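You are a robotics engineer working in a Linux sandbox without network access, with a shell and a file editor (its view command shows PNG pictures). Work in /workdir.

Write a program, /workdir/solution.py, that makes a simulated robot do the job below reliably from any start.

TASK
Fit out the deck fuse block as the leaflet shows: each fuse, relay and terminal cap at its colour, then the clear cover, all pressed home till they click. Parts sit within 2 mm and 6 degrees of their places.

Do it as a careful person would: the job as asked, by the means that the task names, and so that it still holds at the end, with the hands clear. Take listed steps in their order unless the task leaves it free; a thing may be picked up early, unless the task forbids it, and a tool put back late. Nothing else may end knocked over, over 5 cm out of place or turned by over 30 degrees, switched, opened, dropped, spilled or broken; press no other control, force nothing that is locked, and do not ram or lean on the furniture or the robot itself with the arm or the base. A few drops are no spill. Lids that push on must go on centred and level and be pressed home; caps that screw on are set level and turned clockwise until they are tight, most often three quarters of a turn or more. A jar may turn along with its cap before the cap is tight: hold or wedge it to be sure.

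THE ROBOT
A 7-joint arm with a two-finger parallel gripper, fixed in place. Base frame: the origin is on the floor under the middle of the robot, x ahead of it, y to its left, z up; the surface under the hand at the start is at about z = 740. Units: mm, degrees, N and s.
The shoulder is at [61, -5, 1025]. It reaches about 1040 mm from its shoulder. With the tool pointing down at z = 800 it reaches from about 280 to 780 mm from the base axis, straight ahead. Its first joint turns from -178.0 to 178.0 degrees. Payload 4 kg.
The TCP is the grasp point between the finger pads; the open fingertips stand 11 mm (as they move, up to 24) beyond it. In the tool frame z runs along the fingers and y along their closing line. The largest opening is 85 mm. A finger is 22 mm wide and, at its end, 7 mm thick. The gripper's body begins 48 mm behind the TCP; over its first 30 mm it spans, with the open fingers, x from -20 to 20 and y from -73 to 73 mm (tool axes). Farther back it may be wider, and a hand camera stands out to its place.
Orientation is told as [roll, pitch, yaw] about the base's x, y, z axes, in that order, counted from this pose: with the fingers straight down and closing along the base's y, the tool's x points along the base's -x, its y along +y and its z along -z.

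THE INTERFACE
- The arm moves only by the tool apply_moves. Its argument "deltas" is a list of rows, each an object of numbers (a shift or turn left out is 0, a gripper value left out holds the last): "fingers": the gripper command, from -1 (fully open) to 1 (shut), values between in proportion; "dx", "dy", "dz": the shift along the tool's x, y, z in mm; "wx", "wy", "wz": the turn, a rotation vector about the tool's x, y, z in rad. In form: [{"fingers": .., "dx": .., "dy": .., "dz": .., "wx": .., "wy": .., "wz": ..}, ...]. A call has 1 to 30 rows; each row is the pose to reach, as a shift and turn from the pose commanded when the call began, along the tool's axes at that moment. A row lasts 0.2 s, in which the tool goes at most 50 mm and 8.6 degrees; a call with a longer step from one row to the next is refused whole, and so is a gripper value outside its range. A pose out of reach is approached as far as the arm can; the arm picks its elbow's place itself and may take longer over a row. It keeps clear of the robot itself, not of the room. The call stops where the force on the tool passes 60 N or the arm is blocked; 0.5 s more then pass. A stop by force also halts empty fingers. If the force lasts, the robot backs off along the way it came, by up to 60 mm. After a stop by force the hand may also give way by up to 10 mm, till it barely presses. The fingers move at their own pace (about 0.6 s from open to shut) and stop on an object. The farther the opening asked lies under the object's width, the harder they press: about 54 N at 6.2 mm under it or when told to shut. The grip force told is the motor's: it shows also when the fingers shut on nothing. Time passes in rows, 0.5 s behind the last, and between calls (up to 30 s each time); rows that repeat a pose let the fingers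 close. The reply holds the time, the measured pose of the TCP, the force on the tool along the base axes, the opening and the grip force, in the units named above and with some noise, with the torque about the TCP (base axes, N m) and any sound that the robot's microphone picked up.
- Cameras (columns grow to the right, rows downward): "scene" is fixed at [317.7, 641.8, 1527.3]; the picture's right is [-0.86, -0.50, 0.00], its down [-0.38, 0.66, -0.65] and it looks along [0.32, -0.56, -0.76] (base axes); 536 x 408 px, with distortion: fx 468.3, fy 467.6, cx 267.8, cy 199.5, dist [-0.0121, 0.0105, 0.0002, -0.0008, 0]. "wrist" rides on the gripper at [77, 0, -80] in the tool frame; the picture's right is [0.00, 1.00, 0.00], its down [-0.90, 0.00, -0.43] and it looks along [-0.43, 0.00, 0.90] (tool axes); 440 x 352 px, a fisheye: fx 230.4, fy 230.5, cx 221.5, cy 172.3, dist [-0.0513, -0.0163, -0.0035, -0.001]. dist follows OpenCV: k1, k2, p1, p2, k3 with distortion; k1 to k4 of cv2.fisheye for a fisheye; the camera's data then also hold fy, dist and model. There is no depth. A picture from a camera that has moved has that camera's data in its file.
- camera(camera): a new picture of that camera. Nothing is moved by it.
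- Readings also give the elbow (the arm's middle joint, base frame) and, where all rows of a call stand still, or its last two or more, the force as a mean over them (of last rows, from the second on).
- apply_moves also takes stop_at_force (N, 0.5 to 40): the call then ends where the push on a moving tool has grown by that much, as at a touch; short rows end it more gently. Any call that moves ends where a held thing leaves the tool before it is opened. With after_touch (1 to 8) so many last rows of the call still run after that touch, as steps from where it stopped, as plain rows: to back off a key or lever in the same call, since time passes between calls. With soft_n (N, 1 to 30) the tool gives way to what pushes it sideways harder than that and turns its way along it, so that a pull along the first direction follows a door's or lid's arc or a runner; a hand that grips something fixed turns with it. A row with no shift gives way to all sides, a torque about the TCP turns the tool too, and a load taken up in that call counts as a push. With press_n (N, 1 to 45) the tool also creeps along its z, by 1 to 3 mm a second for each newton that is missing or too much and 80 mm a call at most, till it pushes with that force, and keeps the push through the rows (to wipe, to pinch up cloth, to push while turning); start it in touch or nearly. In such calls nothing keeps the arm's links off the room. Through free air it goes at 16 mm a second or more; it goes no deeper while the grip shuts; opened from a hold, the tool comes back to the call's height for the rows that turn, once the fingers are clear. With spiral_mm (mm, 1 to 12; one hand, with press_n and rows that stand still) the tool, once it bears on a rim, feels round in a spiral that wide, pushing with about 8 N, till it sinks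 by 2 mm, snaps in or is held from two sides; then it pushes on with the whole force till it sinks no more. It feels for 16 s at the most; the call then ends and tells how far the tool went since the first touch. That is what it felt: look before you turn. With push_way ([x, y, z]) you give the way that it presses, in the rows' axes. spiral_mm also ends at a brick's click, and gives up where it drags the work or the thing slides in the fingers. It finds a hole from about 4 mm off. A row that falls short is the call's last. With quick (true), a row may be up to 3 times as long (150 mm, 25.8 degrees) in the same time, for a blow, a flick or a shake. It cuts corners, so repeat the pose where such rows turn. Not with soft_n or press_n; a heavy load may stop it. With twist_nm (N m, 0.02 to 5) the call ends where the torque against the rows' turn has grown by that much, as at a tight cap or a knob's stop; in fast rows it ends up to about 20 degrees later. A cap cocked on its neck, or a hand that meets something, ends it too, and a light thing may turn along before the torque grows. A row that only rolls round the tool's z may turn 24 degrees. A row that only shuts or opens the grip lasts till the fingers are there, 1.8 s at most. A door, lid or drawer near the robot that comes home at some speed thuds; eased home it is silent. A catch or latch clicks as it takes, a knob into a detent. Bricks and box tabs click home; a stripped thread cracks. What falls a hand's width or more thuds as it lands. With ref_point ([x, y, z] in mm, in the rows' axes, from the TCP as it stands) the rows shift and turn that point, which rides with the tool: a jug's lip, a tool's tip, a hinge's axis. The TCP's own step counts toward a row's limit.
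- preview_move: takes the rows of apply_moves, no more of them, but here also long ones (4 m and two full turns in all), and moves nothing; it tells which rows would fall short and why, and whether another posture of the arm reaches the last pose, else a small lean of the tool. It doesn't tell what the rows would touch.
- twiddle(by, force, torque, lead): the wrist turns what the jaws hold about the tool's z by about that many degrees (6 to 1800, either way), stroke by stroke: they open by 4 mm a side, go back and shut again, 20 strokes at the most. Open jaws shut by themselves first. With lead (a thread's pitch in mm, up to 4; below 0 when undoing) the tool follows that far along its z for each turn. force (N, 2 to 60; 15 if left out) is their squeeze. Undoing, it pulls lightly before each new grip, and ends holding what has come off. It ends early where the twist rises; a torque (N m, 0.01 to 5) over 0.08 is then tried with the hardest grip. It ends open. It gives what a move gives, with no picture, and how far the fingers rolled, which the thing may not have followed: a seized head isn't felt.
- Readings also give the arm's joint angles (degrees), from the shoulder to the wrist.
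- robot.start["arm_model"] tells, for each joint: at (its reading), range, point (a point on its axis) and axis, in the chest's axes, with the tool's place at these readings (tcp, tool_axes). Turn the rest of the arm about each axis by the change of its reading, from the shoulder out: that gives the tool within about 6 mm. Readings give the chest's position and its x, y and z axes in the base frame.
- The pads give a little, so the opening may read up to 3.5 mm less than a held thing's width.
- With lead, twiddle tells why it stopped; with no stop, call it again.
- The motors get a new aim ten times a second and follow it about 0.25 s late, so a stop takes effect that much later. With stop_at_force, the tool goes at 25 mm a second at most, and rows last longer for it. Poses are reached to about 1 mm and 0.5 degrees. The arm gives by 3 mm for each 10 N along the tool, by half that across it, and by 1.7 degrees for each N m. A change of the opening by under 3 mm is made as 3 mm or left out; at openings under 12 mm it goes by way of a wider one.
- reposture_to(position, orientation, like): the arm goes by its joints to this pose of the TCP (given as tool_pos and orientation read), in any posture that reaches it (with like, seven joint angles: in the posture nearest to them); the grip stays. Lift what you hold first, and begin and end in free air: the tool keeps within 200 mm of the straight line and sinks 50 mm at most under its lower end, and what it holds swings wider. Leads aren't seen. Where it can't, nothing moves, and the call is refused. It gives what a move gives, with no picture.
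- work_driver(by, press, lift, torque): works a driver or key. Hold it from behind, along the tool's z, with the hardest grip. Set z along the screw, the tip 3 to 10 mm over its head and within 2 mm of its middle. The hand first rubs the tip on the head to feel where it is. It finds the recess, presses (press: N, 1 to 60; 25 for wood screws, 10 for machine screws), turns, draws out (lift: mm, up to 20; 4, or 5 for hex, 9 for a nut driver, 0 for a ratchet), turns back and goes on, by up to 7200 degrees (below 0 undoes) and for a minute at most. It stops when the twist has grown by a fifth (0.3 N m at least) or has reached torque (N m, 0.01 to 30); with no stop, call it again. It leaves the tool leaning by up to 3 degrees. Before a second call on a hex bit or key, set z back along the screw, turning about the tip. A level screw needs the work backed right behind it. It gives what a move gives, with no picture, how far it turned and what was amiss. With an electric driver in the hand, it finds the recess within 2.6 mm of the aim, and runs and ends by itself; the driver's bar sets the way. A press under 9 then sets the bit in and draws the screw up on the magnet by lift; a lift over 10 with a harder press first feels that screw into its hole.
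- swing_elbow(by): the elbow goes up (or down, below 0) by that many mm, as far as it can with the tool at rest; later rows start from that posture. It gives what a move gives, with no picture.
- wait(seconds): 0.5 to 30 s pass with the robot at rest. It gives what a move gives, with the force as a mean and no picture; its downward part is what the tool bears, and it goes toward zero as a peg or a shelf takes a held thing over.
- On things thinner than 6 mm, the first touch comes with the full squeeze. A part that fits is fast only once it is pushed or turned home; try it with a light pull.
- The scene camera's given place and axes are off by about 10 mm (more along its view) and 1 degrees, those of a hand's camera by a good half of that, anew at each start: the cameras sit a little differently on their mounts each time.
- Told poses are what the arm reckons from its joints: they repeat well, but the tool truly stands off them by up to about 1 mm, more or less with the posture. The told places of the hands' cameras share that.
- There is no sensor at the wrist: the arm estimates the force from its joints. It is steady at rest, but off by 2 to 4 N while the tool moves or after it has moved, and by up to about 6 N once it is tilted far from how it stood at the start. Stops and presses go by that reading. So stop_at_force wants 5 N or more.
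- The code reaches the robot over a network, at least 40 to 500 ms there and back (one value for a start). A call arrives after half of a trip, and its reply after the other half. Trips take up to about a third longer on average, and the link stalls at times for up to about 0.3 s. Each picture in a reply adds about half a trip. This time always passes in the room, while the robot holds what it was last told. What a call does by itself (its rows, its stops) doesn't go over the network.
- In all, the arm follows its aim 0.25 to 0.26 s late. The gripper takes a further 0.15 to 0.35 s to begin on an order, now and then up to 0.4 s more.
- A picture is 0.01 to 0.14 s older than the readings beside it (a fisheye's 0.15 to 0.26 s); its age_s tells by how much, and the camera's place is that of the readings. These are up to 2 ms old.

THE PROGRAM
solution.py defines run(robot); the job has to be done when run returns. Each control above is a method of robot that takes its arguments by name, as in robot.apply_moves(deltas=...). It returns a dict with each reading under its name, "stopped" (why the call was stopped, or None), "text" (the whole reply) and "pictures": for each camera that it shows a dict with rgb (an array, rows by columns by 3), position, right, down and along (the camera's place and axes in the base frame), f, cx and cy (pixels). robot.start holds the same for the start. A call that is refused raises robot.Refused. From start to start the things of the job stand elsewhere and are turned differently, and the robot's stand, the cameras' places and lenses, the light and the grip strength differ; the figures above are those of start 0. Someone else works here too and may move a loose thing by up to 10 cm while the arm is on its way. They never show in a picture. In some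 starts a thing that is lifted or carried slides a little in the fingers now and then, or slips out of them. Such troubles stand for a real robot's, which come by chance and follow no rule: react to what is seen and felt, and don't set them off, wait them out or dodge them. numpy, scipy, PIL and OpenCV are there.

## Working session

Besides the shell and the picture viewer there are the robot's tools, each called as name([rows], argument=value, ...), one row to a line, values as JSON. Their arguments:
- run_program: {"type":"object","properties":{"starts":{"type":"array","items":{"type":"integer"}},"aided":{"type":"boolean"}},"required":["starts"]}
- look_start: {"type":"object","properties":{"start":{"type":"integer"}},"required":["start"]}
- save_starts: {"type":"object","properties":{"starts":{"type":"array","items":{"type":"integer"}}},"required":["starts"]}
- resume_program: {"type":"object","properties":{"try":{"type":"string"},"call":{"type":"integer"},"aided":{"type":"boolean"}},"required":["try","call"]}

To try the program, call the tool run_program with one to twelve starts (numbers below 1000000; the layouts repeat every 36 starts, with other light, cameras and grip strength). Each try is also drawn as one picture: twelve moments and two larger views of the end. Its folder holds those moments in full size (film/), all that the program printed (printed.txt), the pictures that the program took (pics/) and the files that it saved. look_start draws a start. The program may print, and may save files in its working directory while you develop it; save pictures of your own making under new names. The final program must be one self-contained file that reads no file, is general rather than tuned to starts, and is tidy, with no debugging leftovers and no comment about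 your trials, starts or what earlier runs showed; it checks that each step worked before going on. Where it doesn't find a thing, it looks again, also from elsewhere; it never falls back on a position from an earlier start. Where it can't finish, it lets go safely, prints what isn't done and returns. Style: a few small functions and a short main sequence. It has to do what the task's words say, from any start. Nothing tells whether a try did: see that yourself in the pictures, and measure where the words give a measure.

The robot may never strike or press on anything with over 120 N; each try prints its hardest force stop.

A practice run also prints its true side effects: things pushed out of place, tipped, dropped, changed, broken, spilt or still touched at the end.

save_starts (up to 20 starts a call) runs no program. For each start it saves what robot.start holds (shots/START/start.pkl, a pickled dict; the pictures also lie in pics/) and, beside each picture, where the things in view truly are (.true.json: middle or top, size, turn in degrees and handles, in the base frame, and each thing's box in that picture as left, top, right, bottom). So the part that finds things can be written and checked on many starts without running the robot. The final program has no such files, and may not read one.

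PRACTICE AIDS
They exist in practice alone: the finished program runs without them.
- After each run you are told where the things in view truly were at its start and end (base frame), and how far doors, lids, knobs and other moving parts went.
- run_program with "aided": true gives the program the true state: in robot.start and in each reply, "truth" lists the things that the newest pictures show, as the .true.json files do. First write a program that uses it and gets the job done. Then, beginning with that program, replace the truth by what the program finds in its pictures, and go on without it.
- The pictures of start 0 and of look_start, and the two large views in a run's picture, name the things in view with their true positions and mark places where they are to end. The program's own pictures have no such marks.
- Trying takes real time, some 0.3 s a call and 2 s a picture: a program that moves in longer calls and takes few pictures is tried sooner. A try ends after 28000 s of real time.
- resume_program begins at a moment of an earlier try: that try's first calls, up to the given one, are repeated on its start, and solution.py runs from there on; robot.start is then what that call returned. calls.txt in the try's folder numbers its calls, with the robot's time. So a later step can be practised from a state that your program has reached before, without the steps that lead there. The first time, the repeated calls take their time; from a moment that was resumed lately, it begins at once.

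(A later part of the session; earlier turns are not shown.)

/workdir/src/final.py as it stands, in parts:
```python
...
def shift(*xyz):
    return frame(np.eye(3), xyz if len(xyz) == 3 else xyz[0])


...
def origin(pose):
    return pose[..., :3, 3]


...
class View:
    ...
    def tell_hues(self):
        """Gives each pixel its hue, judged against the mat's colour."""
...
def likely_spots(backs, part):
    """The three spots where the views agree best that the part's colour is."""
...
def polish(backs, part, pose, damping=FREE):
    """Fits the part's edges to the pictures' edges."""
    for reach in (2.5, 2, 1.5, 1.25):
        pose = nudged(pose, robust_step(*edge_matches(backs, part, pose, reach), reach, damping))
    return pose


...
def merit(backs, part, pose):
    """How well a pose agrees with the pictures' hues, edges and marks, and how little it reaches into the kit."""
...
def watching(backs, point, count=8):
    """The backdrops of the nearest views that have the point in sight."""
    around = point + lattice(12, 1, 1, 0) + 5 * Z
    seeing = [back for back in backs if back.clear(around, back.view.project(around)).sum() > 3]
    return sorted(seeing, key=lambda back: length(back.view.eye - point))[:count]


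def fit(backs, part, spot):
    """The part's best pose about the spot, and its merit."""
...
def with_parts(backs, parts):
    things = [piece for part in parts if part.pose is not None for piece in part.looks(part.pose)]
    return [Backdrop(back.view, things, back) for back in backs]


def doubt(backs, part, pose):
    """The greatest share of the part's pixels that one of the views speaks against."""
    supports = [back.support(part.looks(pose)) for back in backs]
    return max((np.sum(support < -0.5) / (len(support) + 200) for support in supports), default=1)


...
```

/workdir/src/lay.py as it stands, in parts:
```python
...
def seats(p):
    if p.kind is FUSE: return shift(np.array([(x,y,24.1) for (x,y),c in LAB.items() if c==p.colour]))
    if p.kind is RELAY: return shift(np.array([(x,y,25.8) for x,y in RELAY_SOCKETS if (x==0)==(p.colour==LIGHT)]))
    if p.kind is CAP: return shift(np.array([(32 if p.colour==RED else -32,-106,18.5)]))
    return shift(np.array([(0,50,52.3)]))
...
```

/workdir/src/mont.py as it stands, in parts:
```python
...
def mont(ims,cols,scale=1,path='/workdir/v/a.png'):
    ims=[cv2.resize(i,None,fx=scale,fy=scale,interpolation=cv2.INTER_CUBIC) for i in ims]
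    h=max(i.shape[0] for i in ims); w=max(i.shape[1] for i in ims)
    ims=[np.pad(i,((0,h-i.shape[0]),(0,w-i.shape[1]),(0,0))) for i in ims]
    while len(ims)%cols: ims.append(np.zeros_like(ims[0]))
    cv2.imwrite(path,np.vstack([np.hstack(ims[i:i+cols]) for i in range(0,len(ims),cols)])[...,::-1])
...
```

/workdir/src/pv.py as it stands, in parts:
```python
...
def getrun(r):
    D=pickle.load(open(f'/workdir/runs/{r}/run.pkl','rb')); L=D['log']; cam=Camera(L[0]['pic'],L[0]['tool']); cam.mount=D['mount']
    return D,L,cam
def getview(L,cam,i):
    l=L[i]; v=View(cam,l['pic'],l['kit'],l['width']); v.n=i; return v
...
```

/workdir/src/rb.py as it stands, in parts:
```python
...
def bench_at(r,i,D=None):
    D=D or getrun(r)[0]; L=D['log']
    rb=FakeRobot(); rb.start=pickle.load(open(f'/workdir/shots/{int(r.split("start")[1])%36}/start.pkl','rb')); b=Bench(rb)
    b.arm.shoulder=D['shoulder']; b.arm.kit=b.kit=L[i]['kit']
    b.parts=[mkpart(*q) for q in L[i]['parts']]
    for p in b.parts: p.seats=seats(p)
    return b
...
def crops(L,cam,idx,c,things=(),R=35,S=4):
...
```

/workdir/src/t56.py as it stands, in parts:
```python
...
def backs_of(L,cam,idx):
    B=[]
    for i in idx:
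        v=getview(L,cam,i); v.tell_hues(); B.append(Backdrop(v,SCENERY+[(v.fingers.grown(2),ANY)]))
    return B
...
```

```bash
cd /workdir; cat p/h_work.py
```

```text
# ---------------------------------------------------------------- handling the parts

# Forces: a touch, a pull that doesn't lift the board, a push that tries a socket, and one that sends anything home.
TOUCH, PULL, GENTLE, FIRM = 8.0, 14.0, 26.0, 52.0
# How far above its place a part meets the rim of its socket or holder, its stud or its posts.
RIMS = {FUSE: 12.8, RELAY: 12.0, CAP: 20.0, COVER: 8.0}
# Where to feel for the opening: along the pads and across them.
PROBES = np.array([(0, 0), (3, 0), (-3, 0), (0, 0), (0, 2.2), (0, -2.2), (5.5, 0)])


def confirm(bench, part):
    """Looks at the part from where the hand is and sets its pose right. Returns how far off it was.

    One view doesn't overrule a pose that a survey has found again since it was doubted."""
    back, = with_parts([bench.picture()], bench.others(part))
    if part.doubted is not None and apart(part.doubted, part.pose)[0] < 2:
        return 0, 0
    before, part.pose = part.pose, refit(back, part)
    say('confirm', step_between(before, part.pose)[[0, 1, 5]] * (1, 1, 57.3), doubt([back], part, part.pose))
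    if doubt([back], part, part.pose) > 0.3 or apart(before, part.pose)[0] > 6:
        part.doubted = before
        raise Trouble(f"the {part.name} isn't where it was")
    return apart(before, part.pose)


def work_loose(arm, part, idle):
    """Frees a part whose blade is wedged askew in a holder's slot: twists it to and fro under a light pull."""
    way, centre = np.sign(part.pose[0, 0] * part.pose[1, 0]), shift(origin(part.pose))
    twists = centre @ turn(Z, way * np.array([0, 35, 8, 35, 8, 35, 0])) @ inv(centre)
    for _ in range(15 * (HOLDERS.distances(origin(centre)[None]).min() < 25)):
        check(arm.follow(twists @ shift(0, 0, GIVE * (PULL + 3 - (idle - arm.force)[2])) @ arm.aim))
        note('loosen', arm, centre)
        if (idle - arm.force)[2] < 4:
            return
    raise Trouble(f'the {part.name} is stuck')


def lift(bench, part):
    """Draws the gripped part out of where it is."""
    arm, idle = bench.arm, bench.arm.force
    out = shift(20 * (part.pose[:3, 2] if part.pose[2, 2] > 0.9 else Z)) @ arm.aim
    path = np.array([out, shift(20 * Z) @ out])
    stop = arm.follow(path, 4, stop_at_force=PULL)
    note('lifted', arm, path[1], stop)
    if 'force' in str(stop):
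        work_loose(arm, part, idle)
        stop = arm.line(path[1], 4, stop_at_force=PULL)
    check(stop)
    bench.held = part
    check_grip(bench)


def take(bench, part, move):
    """Grips the part and lifts it, unless it turns out to lie so that another grip may be better."""
    arm, part.pressed = bench.arm, False
    arm.opening = move.width + 2 * move.slack
    bench.travel(part.pose @ move.hold @ shift(0, 0, -HOVER))
    distance, angle = confirm(bench, part)
    if distance > 2.5 or angle > 8 and part.kind is not CAP:
        return False
    tool = part.pose @ move.hold
    bench.misses.append(tool)
    check(arm.reach(tool @ shift(0, 0, -26), 8))
    arm.settle(tool @ shift(0, 0, -26))
    arm.feel(tool, 5, TOUCH)
    note('at', arm, tool)
    if apart(arm.pose, tool)[0] > 2.5:
        raise Trouble(f'the fingers met something at the {part.name}')
    move.hold = inv(part.pose) @ arm.pose
    arm.grip(0)
    note('shut', arm, tool)
    if not (arm.width > min(move.width - 3.5, 15) if move.stage > 1 else -3.5 < arm.width - move.width < 2.5):
        raise Trouble(f"the {part.name} isn't between the fingers")
    lift(bench, part)
    bench.misses.pop()
    return True


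def check_grip(bench):
    if bench.arm.width < 5:
        raise Trouble(f'the {bench.held.name} has left the fingers')


def let_go(bench, pose):
    arm = bench.arm
    bench.held.pose, bench.held = pose, None
    arm.grip(arm.width + 2 * RELEASE)
    check(arm.line(arm.aim @ shift(0, 0, -HOVER), 10))


def press(arm, tool, idle, most):
    """Pushes down toward the tool pose ever harder, till a click. Returns how far the tool sank."""
    start, relaxed, clicks, depth, sunk = arm.pose, arm.aim, arm.clicks, 0, 0
    for _ in range(14):
        missing, off = most - (arm.force - idle)[2], origin(arm.pose) - origin(tool)
        if arm.clicks > clicks or missing < 2 or length(off[:2]) > 3 or off[2] < -3:
            break
        depth += GIVE * min(missing, 12)
        stop = arm.line(shift(-depth * Z - SPREAD * (depth - sunk) * arm.outward(origin(tool))) @ relaxed, 4)
        sunk = -arm.above(start)
        note('press', arm, tool, arm.clicks, *[stop] * bool(stop))
        if stop:
            break
    check(arm.line(shift(0, 0, -sunk - 1) @ relaxed, 8))
    return sunk


def enter(bench, part, move):
    """Feels for the opening with the held part. Returns the tool's pose for it and the force at rest."""
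    arm, rim, clicks = bench.arm, RIMS[part.kind], bench.arm.clicks
    along = unit(np.cross(arm.aim[:3, 1], Z))
    along *= np.copysign(1, -along @ arm.aim[:3, 2])
    for probe in PROBES:
        tool = shift(probe @ [along, np.cross(Z, along)]) @ move.target @ move.hold
        over = shift(0, 0, RIMS[part.kind] + 10) @ tool
        check(arm.reach(over, 8))
        arm.settle(over)
        idle = arm.force
        note('above', arm, over, probe)
        arm.feel(shift(0, 0, -1) @ tool, 2, TOUCH)
        note('down', arm, tool, arm.clicks)
        check_grip(bench)
        height = arm.above(tool)
        rim = max(rim, height)
        beside = height < rim - 10.3 and move.stage == 0 and part.kind in (FUSE, RELAY)
        inside = not beside and (height < rim - 4 or height < rim - 1.3 and press(arm, tool, idle, GENTLE) > 2)
        if inside or arm.clicks > clicks:
            return tool, idle
        check(arm.line(shift(0, 0, -arm.above(over)) @ arm.aim, 5, stop_at_force=PULL))
    raise Trouble(f"the {part.name} doesn't go in")


def put(bench, part, move):
    """Takes the held part to its target; in a seat it is pressed home."""
    arm, tool, load = bench.arm, move.target @ move.hold, part.kind.solid.at(inv(move.hold))
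    bench.travel(shift(0, 0, HOVER) @ tool, load)
    check_grip(bench)
    bench.picture(load)
    clicks = arm.clicks
    if move.stage > 1:
        check(arm.reach(shift(0, 0, 20) @ tool, 10))
        arm.feel(shift(0, 0, -1) @ tool, 3, TOUCH)
        note('down', arm, tool)
    else:
        tool, idle = enter(bench, part, move)
    if move.stage == 0:
        if arm.clicks == clicks:
            press(arm, tool, idle, FIRM)
        if arm.clicks == clicks:
            raise Trouble(f"the {part.name} doesn't click home")
        part.seated = True
    let_go(bench, move.target)
    if move.stage == 2:
        confirm(bench, part)
    elif move.stage == 3:
        part.pose, bench.upset = None, origin(move.target)


def seat_under(part):
    """The seat that the part already stands in, or None."""
    for seat in part.seats:
        off = origin(part.pose) - origin(seat)
        if length(off[:2]) < 3 and off[2] < RIMS[part.kind] - 2 and abs(part.pose[2, 2]) > 0.95:
            return seat


def press_on_top(bench, part, seat):
    """Presses a part home with the shut fingertips."""
    arm, part.pressed = bench.arm, True
    top = origin(seat) + Z * part.kind.body.grown(0.3).corners()[:, 2].max()
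    tools = np.array([shift(top) @ turn(np.cross(arm.outward(top), Z), out) @ turn(Z, heading) @ DOWN
                      for out in (0, 10, 20) for heading in (180, 90, 270)])
    tool = tools[np.argmin(arm.strain(shift(0, 0, HOVER) @ tools) + lean(-tools[:, :3, 2]) / 20)] @ shift(0, 0, -tip(0))
    tool = shift(0, 0, top[2] - fingers(0).at(tool).corners()[:, 2].min()) @ tool
    bench.travel(shift(0, 0, 35) @ tool)
    arm.grip(0)
    arm.settle(shift(0, 0, 35) @ tool)
    idle, clicks = arm.force, arm.clicks
    check(arm.reach(tool, 4))
    note('top', arm, tool, arm.clicks)
    if arm.clicks == clicks:
        press(arm, tool, idle, FIRM)
    if arm.clicks > clicks or abs(arm.above(tool)) < 1.5:
        part.pose, part.seated = seat, True
    check(arm.line(shift(0, 0, HOVER) @ arm.aim, 10))
    if not part.seated:
        raise Trouble(f"the {part.name} doesn't click home")


def ways_out(part, move):
    """Grips and stages to try when a move has failed; a relay's blades may stand crosswise to how they seemed."""
    crosswise = [(turn(Z, 90) @ move.hold, move.stage)] if part.kind is RELAY and move.stage < 2 else []
    return crosswise + [(move.hold, stage) for stage in (2, 3) if stage > move.stage]


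def recover(bench, move):
    """Sets down what the hand still holds, and takes the open hand out of the way."""
    arm = bench.arm
    for hold, stage in ways_out(bench.held, move) if bench.held else []:
        if not bench.held or arm.line(shift(0, 0, 30) @ arm.aim, 4, stop_at_force=PULL) or arm.width < 5:
            break
        other = reroute(bench, hold, move.width, stage)
        say('way out', stage, other.cost)
        if other.hold is not None:
            with contextlib.suppress(Trouble):
                put(bench, bench.held, other)
    if bench.held and arm.width > 5:
        arm.line(shift(0, 0, MAT - arm.pose[2, 3]) @ arm.aim, 4, stop_at_force=TOUCH)
    if arm.opening == 0:
        arm.grip(min(arm.width + 2 * RELEASE, OPEN))
    arm.line(arm.aim @ shift(0, 0, -30), 10)
    bench.held, bench.upset = None, origin(arm.pose @ shift(0, 0, 60))


@contextlib.contextmanager
def attempt(bench, parts, move=None):
    """After any trouble the hand is freed, and the parts concerned are to be found anew."""
    try:
        yield
    except Trouble:
        say('TROUBLE', __import__('sys').exc_info()[1])
        recover(bench, move)
        for part in parts:
            part.pose = part.pose if part.seated else None


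def advance(bench, known):
    """Presses home a part that stands in its seat already, or else makes the next move."""
    standing = next((part for part in known if not part.pressed and seat_under(part) is not None), None)
    if standing:
        with attempt(bench, [standing]):
            say('\n== on top', standing.name)
            press_on_top(bench, standing, seat_under(standing))
    else:
        part, move = plan(bench, known)
        say('\n==', part.name, origin(part.pose).round(), 'st', move.stage, 'cost', round(move.cost), 'w', move.width, move.slack, 'sl', round(lean(-(part.pose @ move.hold)[:3, 2])), round(lean(-(move.target @ move.hold)[:3, 2])), origin(move.target).round(), 't', round(bench.arm.reply['time_s']), 'pic', len(_LOG))
        with attempt(bench, [part], move):
            if take(bench, part, move):
                put(bench, part, move)


def fit_out(bench, wanted):
    """Seats the parts of one sort."""
    for _ in range(24):
        left = [part for part in wanted if not part.seated]
        if not left:
            return
        with attempt(bench, left):
            advance(bench, bench.look_for(left))
    raise Trouble(f"the {wanted[0].name} can't be seated")
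```

```bash
cd /workdir; cat p/f_bench.py
```

```text
# ---------------------------------------------------------------- getting about and looking

FLOOR = KIT[0] + TABLE
FIXTURES = KIT[1:] + LEAFLET + BASKET
# A look is a point on the mat, the hand's heading, the view's slant and its distance.
AT_BLOCK = [(0, 0, 180, 0, 260), (0, 0, 180, -25, 190), (0, 40, 90, 25, 180), (0, -50, 60, 15, 180),
            (0, -40, 270, 25, 180), (0, 60, 300, 15, 180)]
QUARTERS = [(-95, 210), (60, 215), (60, 355), (-95, 365)]
EVERYWHERE = ([(0, -270, 270, 25, 230), (-120, -180, 270, 25, 200), (-120, -180, 180, 0, 230), (0, -270, 180, -10, 250),
               (0, -270, 90, 0, 250), (-60, -40, 90, 15, 220), (-30, 30, 180, 0, 230), (-60, 60, 270, 15, 220)]
              + [(x, y, 270, 30, 175) for x, y in QUARTERS] + [(x, y, 180, -15, 175) for x, y in QUARTERS[::-1]]
              + [(x, y, 90, 30, 175) for x, y in QUARTERS])


class Bench:
    """The arm, its camera, what is known of the kit and the parts, and where something may have been upset."""

    def __init__(self, robot):
        self.arm, self.kit = Arm(robot), np.eye(4)
        self.parts, self.held, self.misses = [], None, []
        self.lost, self.upset, self.aside = True, None, np.zeros(5)
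        self.dice = np.random.default_rng(0)
        self.camera = Camera(robot.start['pictures']['wrist'], self.arm.reading)

    def others(self, *parts):
        return [part for part in self.parts if part not in (*parts, self.held) and part.pose is not None]

    def things(self, *but):
        return union(part.kind.solid.at(part.pose) for part in self.others(*but))

    def room(self):
        """What the hand keeps clear of on its way, with the places where unseen parts might stand."""
        solid = FLOOR + FIXTURES + self.things()
        if not self.parts or any(part.pose is None for part in self.parts if part.kind is COVER):
            solid += box((-195, 135), (-420, -140), (MAT, MAT + 65))
        unsure = not self.parts or any(part.pose is None for part in self.parts)
        return solid + box((-195, 135), 840, (MAT, MAT + 40)) if unsure else solid

    def travel(self, goal, load=Solid()):
        """Takes the hand to the goal in as low a bow as is free, and a load also as straight as can be."""
        arm, body, room = self.arm, hand(self.arm.opening or self.arm.width) + load, self.room()
        ends = body.gaps(np.array([arm.aim, goal]), room).min(0)
        ways = itertools.product((0, 25, 50, 90), (0, 30, 70, 120), (1, 0.5, 0) if self.held else (0,))
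        for rise, bow, straight in sorted(ways, key=lambda way: way @ np.array([1.5, 1, -40])):
            lift = shift(rise * (Z - 0.2 * arm.outward(origin(goal))))
            path = arm.swing(lift @ arm.aim, lift @ goal, bow, straight)
            if np.isfinite(arm.strain(path[3:-3])).all() and np.all(body.gaps(path, room) > np.minimum(ends - 0.5, 10)):
                break
        else:
            raise Trouble('no free way for the hand')
        check(arm.follow(np.vstack([path, goal[None]])))
        arm.command = nudged(arm.command, 0.5 * step_between(arm.command, arm.reading))

    def snapshot(self):
        picture = self.arm.robot.camera(camera='wrist')['pictures']['wrist']
        return View(self.camera, picture, self.kit, self.arm.width + 5 * bool(self.held))

    def picture(self, load=Solid()):
        """A new view's backdrop without the parts. It also tells the arm where the kit is, seen from there."""
        view = self.snapshot()
        hiding = self.things() + load.at(view.tool)
        trust = len(view.showing(KIT_EDGES, KIT + hiding)) / 2500
        agreeing, near = register(view, hiding), view.kit
        if agreeing < 0.7:
            view.place(self.kit)
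            if_moved = register(view, hiding, rough=True) if trust > 0.06 else 0.5
            say('rough', trust, agreeing, if_moved)
            if if_moved > max(agreeing + 0.1, 0.6):
                trust = 1
            elif max(agreeing, if_moved) > 0.45:
                view.place(near if agreeing > 0.6 else self.kit)
            else:
                self.lost = True
                raise Trouble("the board isn't where it was")
        self.kit, self.arm.kit = nudged(self.kit, trust * step_between(self.kit, view.kit)), view.kit
        view.tell_hues()
        return Backdrop(view, SCENERY + [(view.fingers.grown(2), ANY)])

    def go_see(self, x, y, heading, slant, distance):
        """Goes to the free pose that is nearest to the look. Returns whether there is one."""
        target = np.array([x, y, -15.0])
        sideways = np.cross(self.arm.outward(target), Z)
        poses = np.array([shift(target) @ turn(sideways, out) @ turn(Z, heading) @ turn(Y, -slant) @ DOWN
                          @ shift(0, 0, -distance - extra) @ turn(Y, 15) @ shift(-77, 0, 80)
                          for out in (0, 10, -10, 20, -20, 30) for extra in (0, 30, 60)])
        free = (self.arm.strain(poses) < 0.8) & (hand(OPEN).gaps(poses, self.room()).min(1) > 12)
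        if free.any():
            self.arm.opening = OPEN
            self.travel(poses[np.argmax(free)])
        return free.any()

    def find_kit(self):
        """Finds the block, and on it how the camera really sits on the hand."""
        arm = self.arm
        for azimuth in (-8, -35, 20, -60, 45):
            arm.kit = self.kit = np.eye(4)
            arm.reposture(turn(Z, azimuth) @ shift(595, 0, 1000) @ turn(Y, -28) @ turn(Z, 180) @ DOWN)
            kit = spot_block(self.snapshot(), BLOCK_HEIGHT)
            if kit is not None:
                arm.kit = self.kit = kit
                views = [self.snapshot() for look in AT_BLOCK if self.go_see(*look)]
                arm.kit = self.kit = calibrate(views, self.things())
                if np.median([register(view, self.things()) for view in views]) > 0.6:
                    self.lost = False
                    return views
        raise Trouble("the fuse block isn't in sight")

    def survey(self, looks=EVERYWHERE):
        """Finds the loose parts; the next survey will look from a little elsewhere."""
        looks, self.aside = looks + self.aside, self.dice.uniform(-1, 1, 5) * (15, 15, 20, 6, 0)
        locate([self.picture() for look in looks if self.go_see(*look)], self.parts)
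        say('missing', [p.name for p in self.parts if p.pose is None], round(self.arm.reply['time_s']))

    def check_seats(self):
        """Looks over the block; a part that isn't seen in its seat is to be found and seated again."""
        backs = [self.picture() for look in AT_BLOCK[2:5] if self.go_see(*look)]
        for part in [part for part in self.parts if part.seated and backs]:
            say('seat', part.name, doubt(with_parts(backs, self.others(part)), part, part.pose))
            if doubt(with_parts(backs, self.others(part)), part, part.pose) > 0.55:
                part.pose, part.seated = None, False

    def look_for(self, wanted):
        """Looks again wherever something is in doubt. Returns those of the wanted parts that are found."""
        if self.lost:
            self.arm.line(shift(0, 0, 100) @ self.arm.aim, 20)
            self.find_kit()
        missing = wanted
        if self.upset is not None:
            self.survey([(*self.upset[:2], *look, 175) for look in ((270, 30), (180, -15), (180, 20), (90, 30))])
            self.upset, missing = None, self.parts
        if any(part.pose is None for part in missing):
            self.survey()
        if all(part.pose is None for part in wanted):
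            raise Trouble(f"the {wanted[0].name} isn't in sight")
        return [part for part in wanted if part.pose is not None]
```

```bash
cd /workdir; cat p/e_find.py
```

```text
# ---------------------------------------------------------------- finding the parts

# How much a fit is damped in each shift and turn.
FREE, FLAT = np.diag([1, 1, 1, 0.02, 0.02, 0.02]), np.diag([1, 1, 1e9, 1e9, 1e9, 0.02])
SPOTS = (lattice(5, 46, 88, 8) + (-30, 0, 10)).reshape(93, 177, 17, 3)


class Part:
    """A part with the hues it may show, and its pose in the kit's frame while that is known."""

    def __init__(self, kind, colour, seats=()):
        self.kind, self.colour, self.seats = kind, colour, seats
        self.name = 'clear cover' if kind is COVER else f'{COLOURS[colour]} {kind.name}'
        self.hues = METAL if colour == LIGHT else colour
        self.pose, self.doubted, self.pressed, self.seated = None, None, False, False

    def looks(self, pose):
        pale = self.hues | METAL | (MAT_BLUE if self.colour == BLUE else WOOD)
        pieces = (self.kind.lettering, pale), (self.kind.body, self.hues), (self.kind.pins, METAL)
        return [(solid.at(pose), hues) for solid, hues in pieces if len(solid.poses)]


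def list_parts(views):
    """The parts in the leaflet's order, each with the seats that are marked with its colour."""
    parts, pale = [], {BLUE: MAT_BLUE, ORANGE: WOOD}
    for view in views:
        view.tell_hues()
    for kind, colours, seats, marks in STEPS:
        patches = np.array(marks)[:, None] + lattice(2, 2, 4, 0)
        seen = np.hstack([sample(view.hues, view.project(patches), cv2.INTER_NEAREST) * view.sees(patches, KIT)
                          for view in views])
        votes = np.transpose([np.sum(seen & (colour | pale.get(colour, 0)) > 0, 1) for colour in colours])
        marked = np.array(colours)[linear_sum_assignment(votes, maximize=True)[1]]
        parts += [Part(kind, colour, shift(np.array(seats)[marked == colour])) for colour in colours]
    return parts


class Backdrop:
    """What a view should show: for each pixel the distance and the hues that may be there."""

    def __init__(self, view, things, under=None):
        self.view = view
        self.depth = under.depth.copy() if under else np.where(view.camera.field, 600, 0).astype(np.float32)
        self.hues = under.hues.copy() if under else np.full(view.hues.shape, ANY, np.int16)
        for solid, hues in things:
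            window, depth = view.cast(solid)
            self.hues[window][depth < self.depth[window]] = hues
            self.depth[window] = np.minimum(depth, self.depth[window])

    def evidence(self, hues, window=np.s_[:]):
        """How much each pixel speaks for a thing of these hues in front of the backdrop."""
        seen = self.view.hues[window]
        fits, expected = seen & hues > 0, seen & self.hues[window] > 0
        return np.float32([[-0.2, -1], [1, 0]])[fits.astype(int), expected.astype(int)]

    def clear(self, points, pixels):
        return length(points - self.view.eye) < sample(self.depth, pixels, cv2.INTER_NEAREST) + 3

    def showing(self, edges, solid=Solid()):
        edges = self.view.showing(edges, solid)
        return edges[self.clear(edges[:, 0], self.view.project(edges[:, 0]))]

    def support(self, things):
        """The evidence at each pixel that the things would cover."""
        front = Backdrop(self.view, things, self)
        covered = np.nonzero(front.depth < self.depth)
        return self.evidence(front.hues[covered], covered)


def likely_spots(backs, part):
    """The three spots where the views agree best that the part's colour is."""
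    votes = 0
    for back in backs:
        pixels = back.view.project(SPOTS)
        votes += sample(back.evidence(part.colour), pixels) * back.clear(SPOTS, pixels)
    votes = ndimage.gaussian_filter(votes, 1, mode='constant')
    peaks = votes * (votes == ndimage.maximum_filter(votes, 7))
    return SPOTS.reshape(-1, 3)[np.argsort(-peaks, None)[:3]]


def climb(backs, part, poses, blurs, damping=FREE):
    """Moves the poses till the part's outline holds as much evidence as it can."""
    for blur in blurs:
        pulls = [cv2.GaussianBlur(back.evidence(part.hues), None, blur) * 2 * blur for back in backs]
        for _ in range(4):
            edges, stiffness, push = moved(part.kind.edges, poses), damping, 0
            for back, pull in zip(backs, pulls):
                more, less = back.view.facing(edges)
                pixels, _, gain = back.view.normals(edges)
                outline = (more > 0) & (less < 0) & back.clear(edges[..., 0, :], pixels)
                rows = levers(edges, gain, origin(poses)[:, None]) * outline[..., None]
                stiffness = stiffness + np.swapaxes(rows, 1, 2) @ rows
                push = push + np.swapaxes(rows, 1, 2) @ sample(pull, pixels)[..., None]
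            poses = nudged(poses, np.linalg.solve(stiffness, push)[..., 0] * STEP_UNITS)
    return poses


def edge_matches(backs, part, pose, reach):
    rows, found = [], []
    for back in backs:
        edges = back.showing(moved(part.kind.edges, pose))
        gain, offsets, weights = back.view.match(edges, reach)
        rows.append(levers(edges, gain, origin(pose)))
        found.append(np.c_[offsets, weights])
    return np.vstack(rows), *np.vstack(found).T


def polish(backs, part, pose, damping=FREE):
    """Fits the part's edges to the pictures' edges."""
    for reach in (2.5, 2, 1.5, 1.25):
        pose = nudged(pose, robust_step(*edge_matches(backs, part, pose, reach), reach, damping))
    return pose


def marking(backs, part, pose):
    """How clearly the views show the part's marks, in logs of brightness."""
    marks, shown = apply(pose, part.kind.marks), []
    outward = np.sign(part.kind.marks[0, 0, 2]) * pose[:3, 2]
    for back in backs:
        pixels = back.view.project(marks)
        if dot(outward, unit(back.view.eye - marks[0, 0])) > 0.3 and back.clear(marks, pixels).all():
            shown.append(np.log(sample(back.view.rgb, pixels).mean((1, 2)) + 8) @ (-1, 1))
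    return np.sum(shown) / (len(shown) + 0.5) * (-1 if part.kind is RELAY and part.colour == DARK else 1)


def sharpness(back, edges, toll):
    """How many of the edge points the view shows in their places, less a toll for each."""
    _, offsets, weights = back.view.match(edges, 1.5)
    return np.sum(np.minimum(2 * weights, 1) * np.exp(-(offsets / 0.7) ** 2) - toll)


def merit(backs, part, pose):
    """How well a pose agrees with the pictures' hues, edges and marks, and how little it reaches into the kit."""
    edges, pins, body = moved(part.kind.edges, pose), moved(part.kind.pin_edges, pose), part.kind.body.at(pose)
    score = sum(back.support(part.looks(pose)).sum() + 6 * sharpness(back, back.showing(edges), 0.4)
                + 18 * sharpness(back, back.showing(pins, body), 0.25) for back in backs)
    sunk = -min(part.kind.body.gaps(pose, KIT[:-6]).min(), part.kind.solid.gaps(pose, KIT[0] + TABLE).min())
    marked = 0 if part.kind.marks is None else marking(backs, part, pose)
    return score / len(backs) + 100 * marked + 30 * (part.kind in (CAP, COVER)) * pose[2, 2] - 15 * max(sunk - 1.5, 0)


def settled(part, pose):
    """The nearest pose in which the part rests flat on the block's face, the mat or the table."""
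    rest = max(part.kind.rests, key=lambda rest: dot(rest[2, :3], pose[2, :3]))
    spin = pose[:3, :3] @ rest[:3, :3].T
    yaw = np.degrees(np.arctan2(spin[1, 0] - spin[0, 1], spin[0, 0] + spin[1, 1]))
    over = (KIT[0] + PLATE).grown(100 * Z).distances(origin(pose)[None])[:, 0] == 0
    return shift(*origin(pose)[:2], over @ (9, -MAT) - 9) @ turn(Z, yaw) @ rest


def resting(part, pose):
    return np.allclose(settled(part, pose), pose, atol=0.05)


def watching(backs, point, count=8):
    """The backdrops of the nearest views that have the point in sight."""
    around = point + lattice(12, 1, 1, 0) + 5 * Z
    seeing = [back for back in backs if back.clear(around, back.view.project(around)).sum() > 3]
    return sorted(seeing, key=lambda back: length(back.view.eye - point))[:count]


def fit(backs, part, spot):
    """The part's best pose about the spot, and its merit."""
    backs = watching(backs, spot)
    if len(backs) < 2:
        return -np.inf, None
    poses = climb(backs, part, frame(Rotation.random(24, 1).as_matrix(), spot), (4, 3, 2))
    poses = sorted(poses, key=lambda pose: -sum(back.support(part.looks(pose)).sum() for back in backs))[:2]
    poses = climb(backs, part, np.vstack([pose @ part.kind.twins for pose in poses]), (3, 2, 1.5, 1))
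    held = [polish(backs, part, pose) for pose in part.kind.holders if length(origin(pose) - spot) < 20]
    flat = [polish(backs, part, settled(part, pose), FLAT) for pose in poses]
    free = [polish(backs, part, pose) for pose in poses]
    return max(((merit(backs, part, pose) + bonus, pose) for poses, bonus in ((held, 20), (flat, 20), (free, 0))
                for pose in poses), key=lambda pair: pair[0])


def with_parts(backs, parts):
    things = [piece for part in parts if part.pose is not None for piece in part.looks(part.pose)]
    return [Backdrop(back.view, things, back) for back in backs]


def doubt(backs, part, pose):
    """The greatest share of the part's pixels that one of the views speaks against."""
    supports = [back.support(part.looks(pose)) for back in backs]
    return max((np.sum(support < -0.5) / (len(support) + 200) for support in supports), default=1)


def refit(back, part):
    """The part's pose, shifted and turned on the level if one view from above speaks clearly for that."""
    if lean(unit(back.view.eye - origin(part.pose))) > 55:
        return part.pose
    climbed, = climb([back], part, part.pose[None], (3, 2, 1), FLAT)
    poses = [part.pose] + [polish([back], part, pose, FLAT) for pose in (part.pose, climbed)]
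    return max(poses, key=lambda pose: merit([back], part, pose) - 25 * apart(pose, part.pose)[0])


def locate(backs, parts):
    """Checks the loose parts' poses against the views, and looks for those that aren't known."""
    for part in parts:
        near = watching(backs, origin(part.pose)) if part.pose is not None and not part.seated else []
        near = with_parts(near, [other for other in parts if other is not part])
        if near and doubt(near, part, part.pose) > 0.3:
            part.pose = None
        elif len(near) > 2 and length(near[2].view.eye - origin(part.pose)) < 230:
            again = [part.pose] + [polish(near, part, pose) for pose in climb(near, part, part.pose[None], (2, 1))]
            part.pose = max(again + [polish(near, part, settled(part, again[1]), FLAT)],
                            key=lambda pose: merit(near, part, pose) + 20 * resting(part, pose))
    backs = with_parts(backs, parts)
    for part in sorted((part for part in parts if part.pose is None), key=lambda part: -np.prod(part.kind.solid.halves[0])):
        score, pose = max((fit(backs, part, spot) for spot in likely_spots(backs, part)), key=lambda pair: pair[0])
        if score > 100 and doubt(watching(backs, origin(pose)), part, pose) < 0.4:
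            part.pose = pose
            backs = with_parts(backs, [part])
```

```bash
cd /workdir/src; cat rb.py; cat t56.py | head -40; cat dev.py
```

```text
from pv import *
from ih import mkpart,mid,KN
def bench_at(r,i,D=None):
    D=D or getrun(r)[0]; L=D['log']
    rb=FakeRobot(); rb.start=pickle.load(open(f'/workdir/shots/{int(r.split("start")[1])%36}/start.pkl','rb')); b=Bench(rb)
    b.arm.shoulder=D['shoulder']; b.arm.kit=b.kit=L[i]['kit']
    b.parts=[mkpart(*q) for q in L[i]['parts']]
    for p in b.parts: p.seats=seats(p)
    return b
def truth_of(L,i,name):
    out=[]
    for t in L[i]['truth'] or []:
        w=t['name'].split()
        if (w[0],w[-1])==tuple(name.split()): out.append((apply(inv(L[i]['kit']),np.array([t['centre']]))[0].round(1),t.get('tilt'),t.get('turn',t.get('yaw'))))
    return out
def crops(L,cam,idx,c,things=(),R=35,S=4):
    ims=[]
    for i in idx:
        v=getview(L,cam,i); x,y=(v.project(np.array([c]))[0]).astype(int)
        im=cv2.resize(L[i]['pic']['rgb'],None,fx=S,fy=S,interpolation=cv2.INTER_CUBIC)
        for k,pose in things: im=draw(v,moved(np.vstack([k.edges]+([box_edges(k.pins,3)] if len(k.pins.poses) else [])),pose),k.body.grown(-.5).at(pose),scale=S,im=im)
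        im=np.pad(im,((R*S,R*S),(R*S,R*S),(0,0)))[y*S:(y+2*R)*S,x*S:(x+2*R)*S].copy()
        if im.shape[:2]==(2*R*S,2*R*S): cv2.putText(im,str(i),(4,16),0,0.6,(255,0,255),2); ims.append(im)
    return ims
from rb import *
def backs_of(L,cam,idx):
    B=[]
    for i in idx:
        v=getview(L,cam,i); v.tell_hues(); B.append(Backdrop(v,SCENERY+[(v.fingers.grown(2),ANY)]))
    return B
if __name__=='__main__':
  ims=[]
  for r,name,idx,j in (('028_start101','black relay',[168,169,170,171],172),('028_start105','grey relay',[100,101,102,103],104),('028_start95','grey relay',[89,90,91,92],93)):
    D,L,cam=getrun(r); getview(L,cam,2).tell_hues(); B=backs_of(L,cam,idx); b=bench_at(r,j,D)
    for p in b.parts:
        if p.name==name and p.pose is not None:
            BB=with_parts(B,[o for o in b.parts if o is not p])
            for q in (p.pose,p.pose@turn(Z,90)):
                print(r,origin(q).round(),q[:3,0].round(1),round(merit(BB,p,q)),[round(float(print_contrast(x,q))) for x in BB])
            ims+=crops(L,cam,idx,origin(p.pose),[(RELAY,p.pose)],R=40,S=4)
  mont(ims,4)
import pickle as _pk, time as _tm
_LOG=[]; _out=open('dev.txt','w')
def say(*a):
    print(*[np.array2string(x,precision=2,suppress_small=True,max_line_width=200) if isinstance(x,np.ndarray) else round(x,2) if isinstance(x,float) else x for x in a],file=_out,flush=True)
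_snap=Bench.snapshot
def _snapshot(self):
    r=self.arm.robot.camera(camera="wrist"); pic=r['pictures']['wrist']
    v=View(self.camera,pic,self.kit,self.arm.width+5*bool(self.held)); v.n=len(_LOG)
    _LOG.append(dict(pic=pic,tool=self.arm.reading,width=self.arm.width,truth=r.get('truth'),t=self.arm.reply['time_s'],kit=v.kit,extra=None,parts=[(p.name,p.pose,p.seated) for p in self.parts]))
    v.entry=_LOG[-1]
    return v
_place=View.place
def _placed(self,kit):
    _place(self,kit)
    if hasattr(self,'entry'): self.entry['kit']=kit
View.place=_placed
Bench.snapshot=_snapshot
def dump(bench):
    bench.snapshot()
    _pk.dump(dict(log=_LOG,mount=bench.camera.mount,shoulder=bench.arm.shoulder,kit=bench.arm.kit,parts=[(p.name,p.pose,p.seated) for p in bench.parts]),open('run.pkl','wb'))
def note(tag,arm,goal,*more):
    s=step_between(goal,arm.pose)
    say(f'  {tag:8}',s[:3].round(1),np.degrees(s[3:]).round(1),'lag',(origin(arm.pose)-origin(arm.aim)).round(1),'F',arm.force.round(0),'w',arm.width,*[m.round(0) if isinstance(m,np.ndarray) else m[:60] if isinstance(m,str) else m for m in more])
```

```bash
cd /workdir/src; cat pv.py | head -50; cat > t75.py <<'E'
from t56 import *
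D,L,cam=getrun('031_start158')
for i in range(97,246):
    e=L[i]
    ps=[(n,None if p is None else origin(p).round(1).tolist(),s) for n,p,s in e['parts'] if n=='black relay']
    if i==97 or ps!=last: print(i,round(e['t']),ps)
    last=ps
E
OMP_NUM_THREADS=1 python t75.py
```

```text
from lay import *
def getrun(r):
    D=pickle.load(open(f'/workdir/runs/{r}/run.pkl','rb')); L=D['log']; cam=Camera(L[0]['pic'],L[0]['tool']); cam.mount=D['mount']
    return D,L,cam
def getview(L,cam,i):
    l=L[i]; v=View(cam,l['pic'],l['kit'],l['width']); v.n=i; return v
if __name__=='__main__':
    ims=[]; sc=float(os.environ.get('SC',1)); crop=os.environ.get('CROP')
    for a in sys.argv[1:]:
        r,idx=a.split(':'); D,L,cam=getrun(r)
        for i in eval(f'[{idx}]'):
            im=L[i]['pic']['rgb'].copy()
            if crop: im=im[110:300,130:310].copy()
            im=cv2.resize(im,None,fx=sc,fy=sc,interpolation=cv2.INTER_CUBIC)
            cv2.putText(im,str(i),(4,16),0,0.6,(255,0,255),2); ims.append(im)
    mont(ims,int(os.environ.get('COLS',3)))
97 999 [('black relay', [45.0, 320.0, 1.8], False), ('black relay', [46.0, -55.0, 25.8], True)]
98 1013 [('black relay', [44.8, 320.8, 1.8], False), ('black relay', [46.0, -55.0, 25.8], True)]
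99 1053 [('black relay', None, False), ('black relay', [46.0, -55.0, 25.8], True)]
243 1544 [('black relay', [-46.0, -55.0, 25.8], True), ('black relay', [46.0, -55.0, 25.8], True)]
```

```bash
cd /workdir/src; cat > t75.py <<'E'
from t56 import *
r='031_start158'
D,L,cam=getrun(r)
print([(i,round(L[i]['t'])) for i in range(97,130)])
getview(L,cam,2).tell_hues()
b=bench_at(r,99,D)
p=[p for p in b.parts if p.pose is None][0]; print(p.name,p.seats[:, :3,3])
c=np.array([-46,-55,28.])
ims=crops(L,cam,range(98,123),c,R=40,S=3)
mont(ims,6)
for idx in (range(99,103),range(103,123),range(123,127),range(127,147)):
    B=with_parts(backs_of(L,cam,idx),b.parts)
    for spot in likely_spots(B,p):
        s,q=fit(B,p,spot)
        print(idx,spot,round(s),None if q is None else (origin(q).round(1),q[:3,2].round(2),q[:3,0].round(2),round(doubt(watching(B,origin(q)),p,q),2)))
E
OMP_NUM_THREADS=1 python t75.py
```

```text
[(97, 999), (98, 1013), (99, 1053), (100, 1057), (101, 1059), (102, 1063), (103, 1070), (104, 1072), (105, 1076), (106, 1078), (107, 1082), (108, 1084), (109, 1088), (110, 1092), (111, 1094), (112, 1096), (113, 1098), (114, 1100), (115, 1104), (116, 1106), (117, 1108), (118, 1111), (119, 1114), (120, 1116), (121, 1119), (122, 1121), (123, 1137), (124, 1141), (125, 1143), (126, 1147), (127, 1154), (128, 1156), (129, 1160)]
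black relay [[ 46.  -55.   25.8]
 [-46.  -55.   25.8]]Traceback (most recent call last):
  File "/workdir/src/t75.py", line 15, in <module>
    print(idx,spot,round(s),None if q is None else (origin(q).round(1),q[:3,2].round(2),q[:3,0].round(2),round(doubt(watching(B,origin(q)),p,q),2)))
                   ~~~~~^^^
OverflowError: cannot convert float infinity to integer
```

View /workdir/v/a.png

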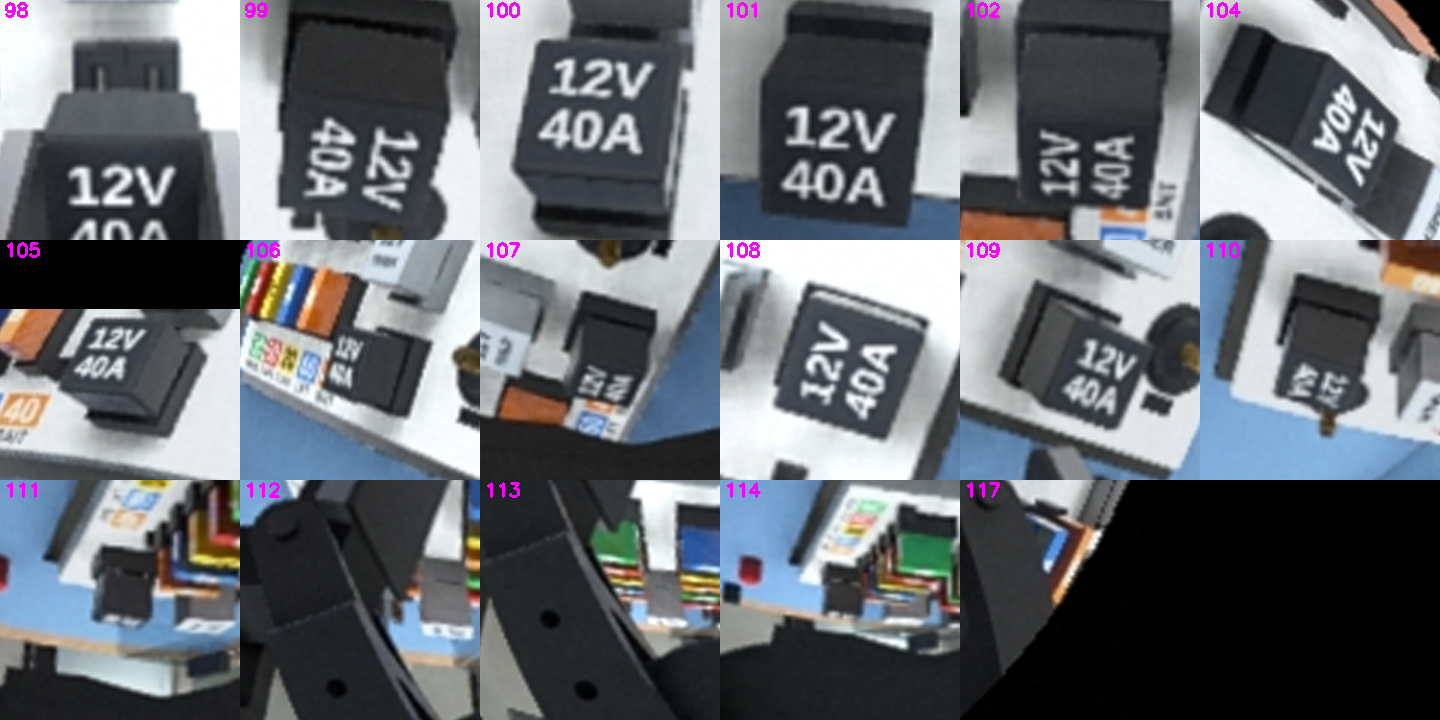

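```bash
cd /workdir/src; cat > t75.py <<'E'
from t56 import *
r='031_start158'
D,L,cam=getrun(r)
getview(L,cam,2).tell_hues()
b=bench_at(r,99,D)
p=[p for p in b.parts if p.pose is None][0]
for idx in (range(99,103),range(103,123),range(123,127),range(127,147),range(147,151),range(151,171)):
    B=with_parts(backs_of(L,cam,idx),b.parts)
    for spot in likely_spots(B,p):
        s,q=fit(B,p,spot)
        if q is not None: print(idx,spot,round(s),(origin(q).round(1),q[:3,2].round(2),q[:3,0].round(2),round(doubt(watching(B,origin(q)),p,q),2)))
    for h in (0,4,8):
        W=watching(B,origin(p.seats[1]))
        if len(W)<2: continue
        q=polish(W,p,shift(0,0,h)@p.seats[1]); print('   seat',h,round(merit(W,p,q)),origin(q).round(1),q[:3,2].round(2),round(doubt(W,p,q),2))
E
OMP_NUM_THREADS=1 python t75.py; grep -n "holders" ../p/*.py
```

```text
   seat 0 795 [-46.8 -55.5  27.6] [-0.05 -0.02  1.  ] 0.02
   seat 4 794 [-46.7 -55.5  27.6] [-0.05 -0.02  1.  ] 0.02
   seat 8 348 [-46.9 -55.5  34.3] [-0.01  0.03  1.  ] 0.15
range(103, 123) [195.  50.  10.] 58 (array([206.6,  32.3,   5.7]), array([-0.61, -0.14, -0.78]), array([ 0.54,  0.65, -0.54]), np.float64(0.3))
range(103, 123) [ 190. -110.   -5.] 38 (array([ 191.3, -101. ,   11.1]), array([-0.58, -0.4 ,  0.71]), array([ 0.81, -0.16,  0.57]), np.float64(0.19))
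range(103, 123) [-30.  30.  20.] -173 (array([-22.4,  23.2, -18.4]), array([-0.01, -0.02,  1.  ]), array([-0.1 ,  0.99,  0.02]), 1)
   seat 0 357 [-46.2 -55.2  27.7] [-0.02  0.03  1.  ] 0.03
   seat 4 357 [-46.2 -55.2  27.8] [-0.02  0.03  1.  ] 0.03
   seat 8 214 [-46.7 -55.4  32.3] [0.05 0.   1.  ] 0.09
range(127, 147) [-50. -60.  25.] 11 (array([-46. , -52.9,  19.3]), array([-0.09,  0.3 ,  0.95]), array([ 0.06,  0.95, -0.3 ]), np.float64(0.06))
range(127, 147) [200.  45.  10.] 32 (array([212.2,  41.8,  20.4]), array([ 0.81, -0.59, -0.01]), array([-0.33, -0.46,  0.83]), np.float64(0.35))
range(127, 147) [-35.  30.  20.] -183 (array([-25. ,  25.9, -19.5]), array([-0.,  0., -1.]), array([-0.78, -0.63,  0.  ]), 1)
   seat 0 309 [-46.5 -55.4  27.5] [-0.02  0.    1.  ] 0.05
   seat 4 310 [-46.5 -55.4  27.5] [-0.02  0.    1.  ] 0.05
   seat 8 170 [-46.6 -54.9  31.3] [0.06 0.09 0.99] 0.1
range(151, 171) [195.  45.  10.] 77 (array([206.5,  43.9,   6.2]), array([-0.75, -0.02,  0.66]), array([0.59, 0.42, 0.69]), np.float64(0.31))
range(151, 171) [-50. -45.  15.] -127 (array([-45.4, -53.1,  12.5]), array([-0., -0., -1.]), array([ 1.  ,  0.04, -0.  ]), np.float64(0.07))
   seat 0 334 [-46.3 -55.3  27. ] [-0.04  0.    1.  ] 0.04
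   seat 4 325 [-46.4 -55.4  27.6] [-0.02  0.02  1.  ] 0.04
   seat 8 249 [-46.8 -55.4  31.2] [ 0.01 -0.07  1.  ] 0.07
../p/b_model.py:81:    def __init__(self, name, body, edges, twins, rests, holders=(), pins=Solid(), lettering=Solid(), shell=Solid(),
../p/b_model.py:87:        self.holders = shift(np.reshape([(x, y, body.halves[0, 2] - 10.3) for x, y in holders], (-1, 3)))
../p/e_find.py:170:    held = [polish(backs, part, pose) for pose in part.kind.holders if length(origin(pose) - spot) < 20]
../p/g_plan.py:133:    """Targets and their onward costs: the part's seats at stage 0, holders at stage 1, then spots on the mat."""
../p/g_plan.py:139:        targets = [holder for holder in part.kind.holders if part.kind.solid.gaps(holder, things).min() > 3]
../p/g_plan.py:152:    """The first move of the cheapest way to a seat, by way of holders and the mat where the grip must change."""
```

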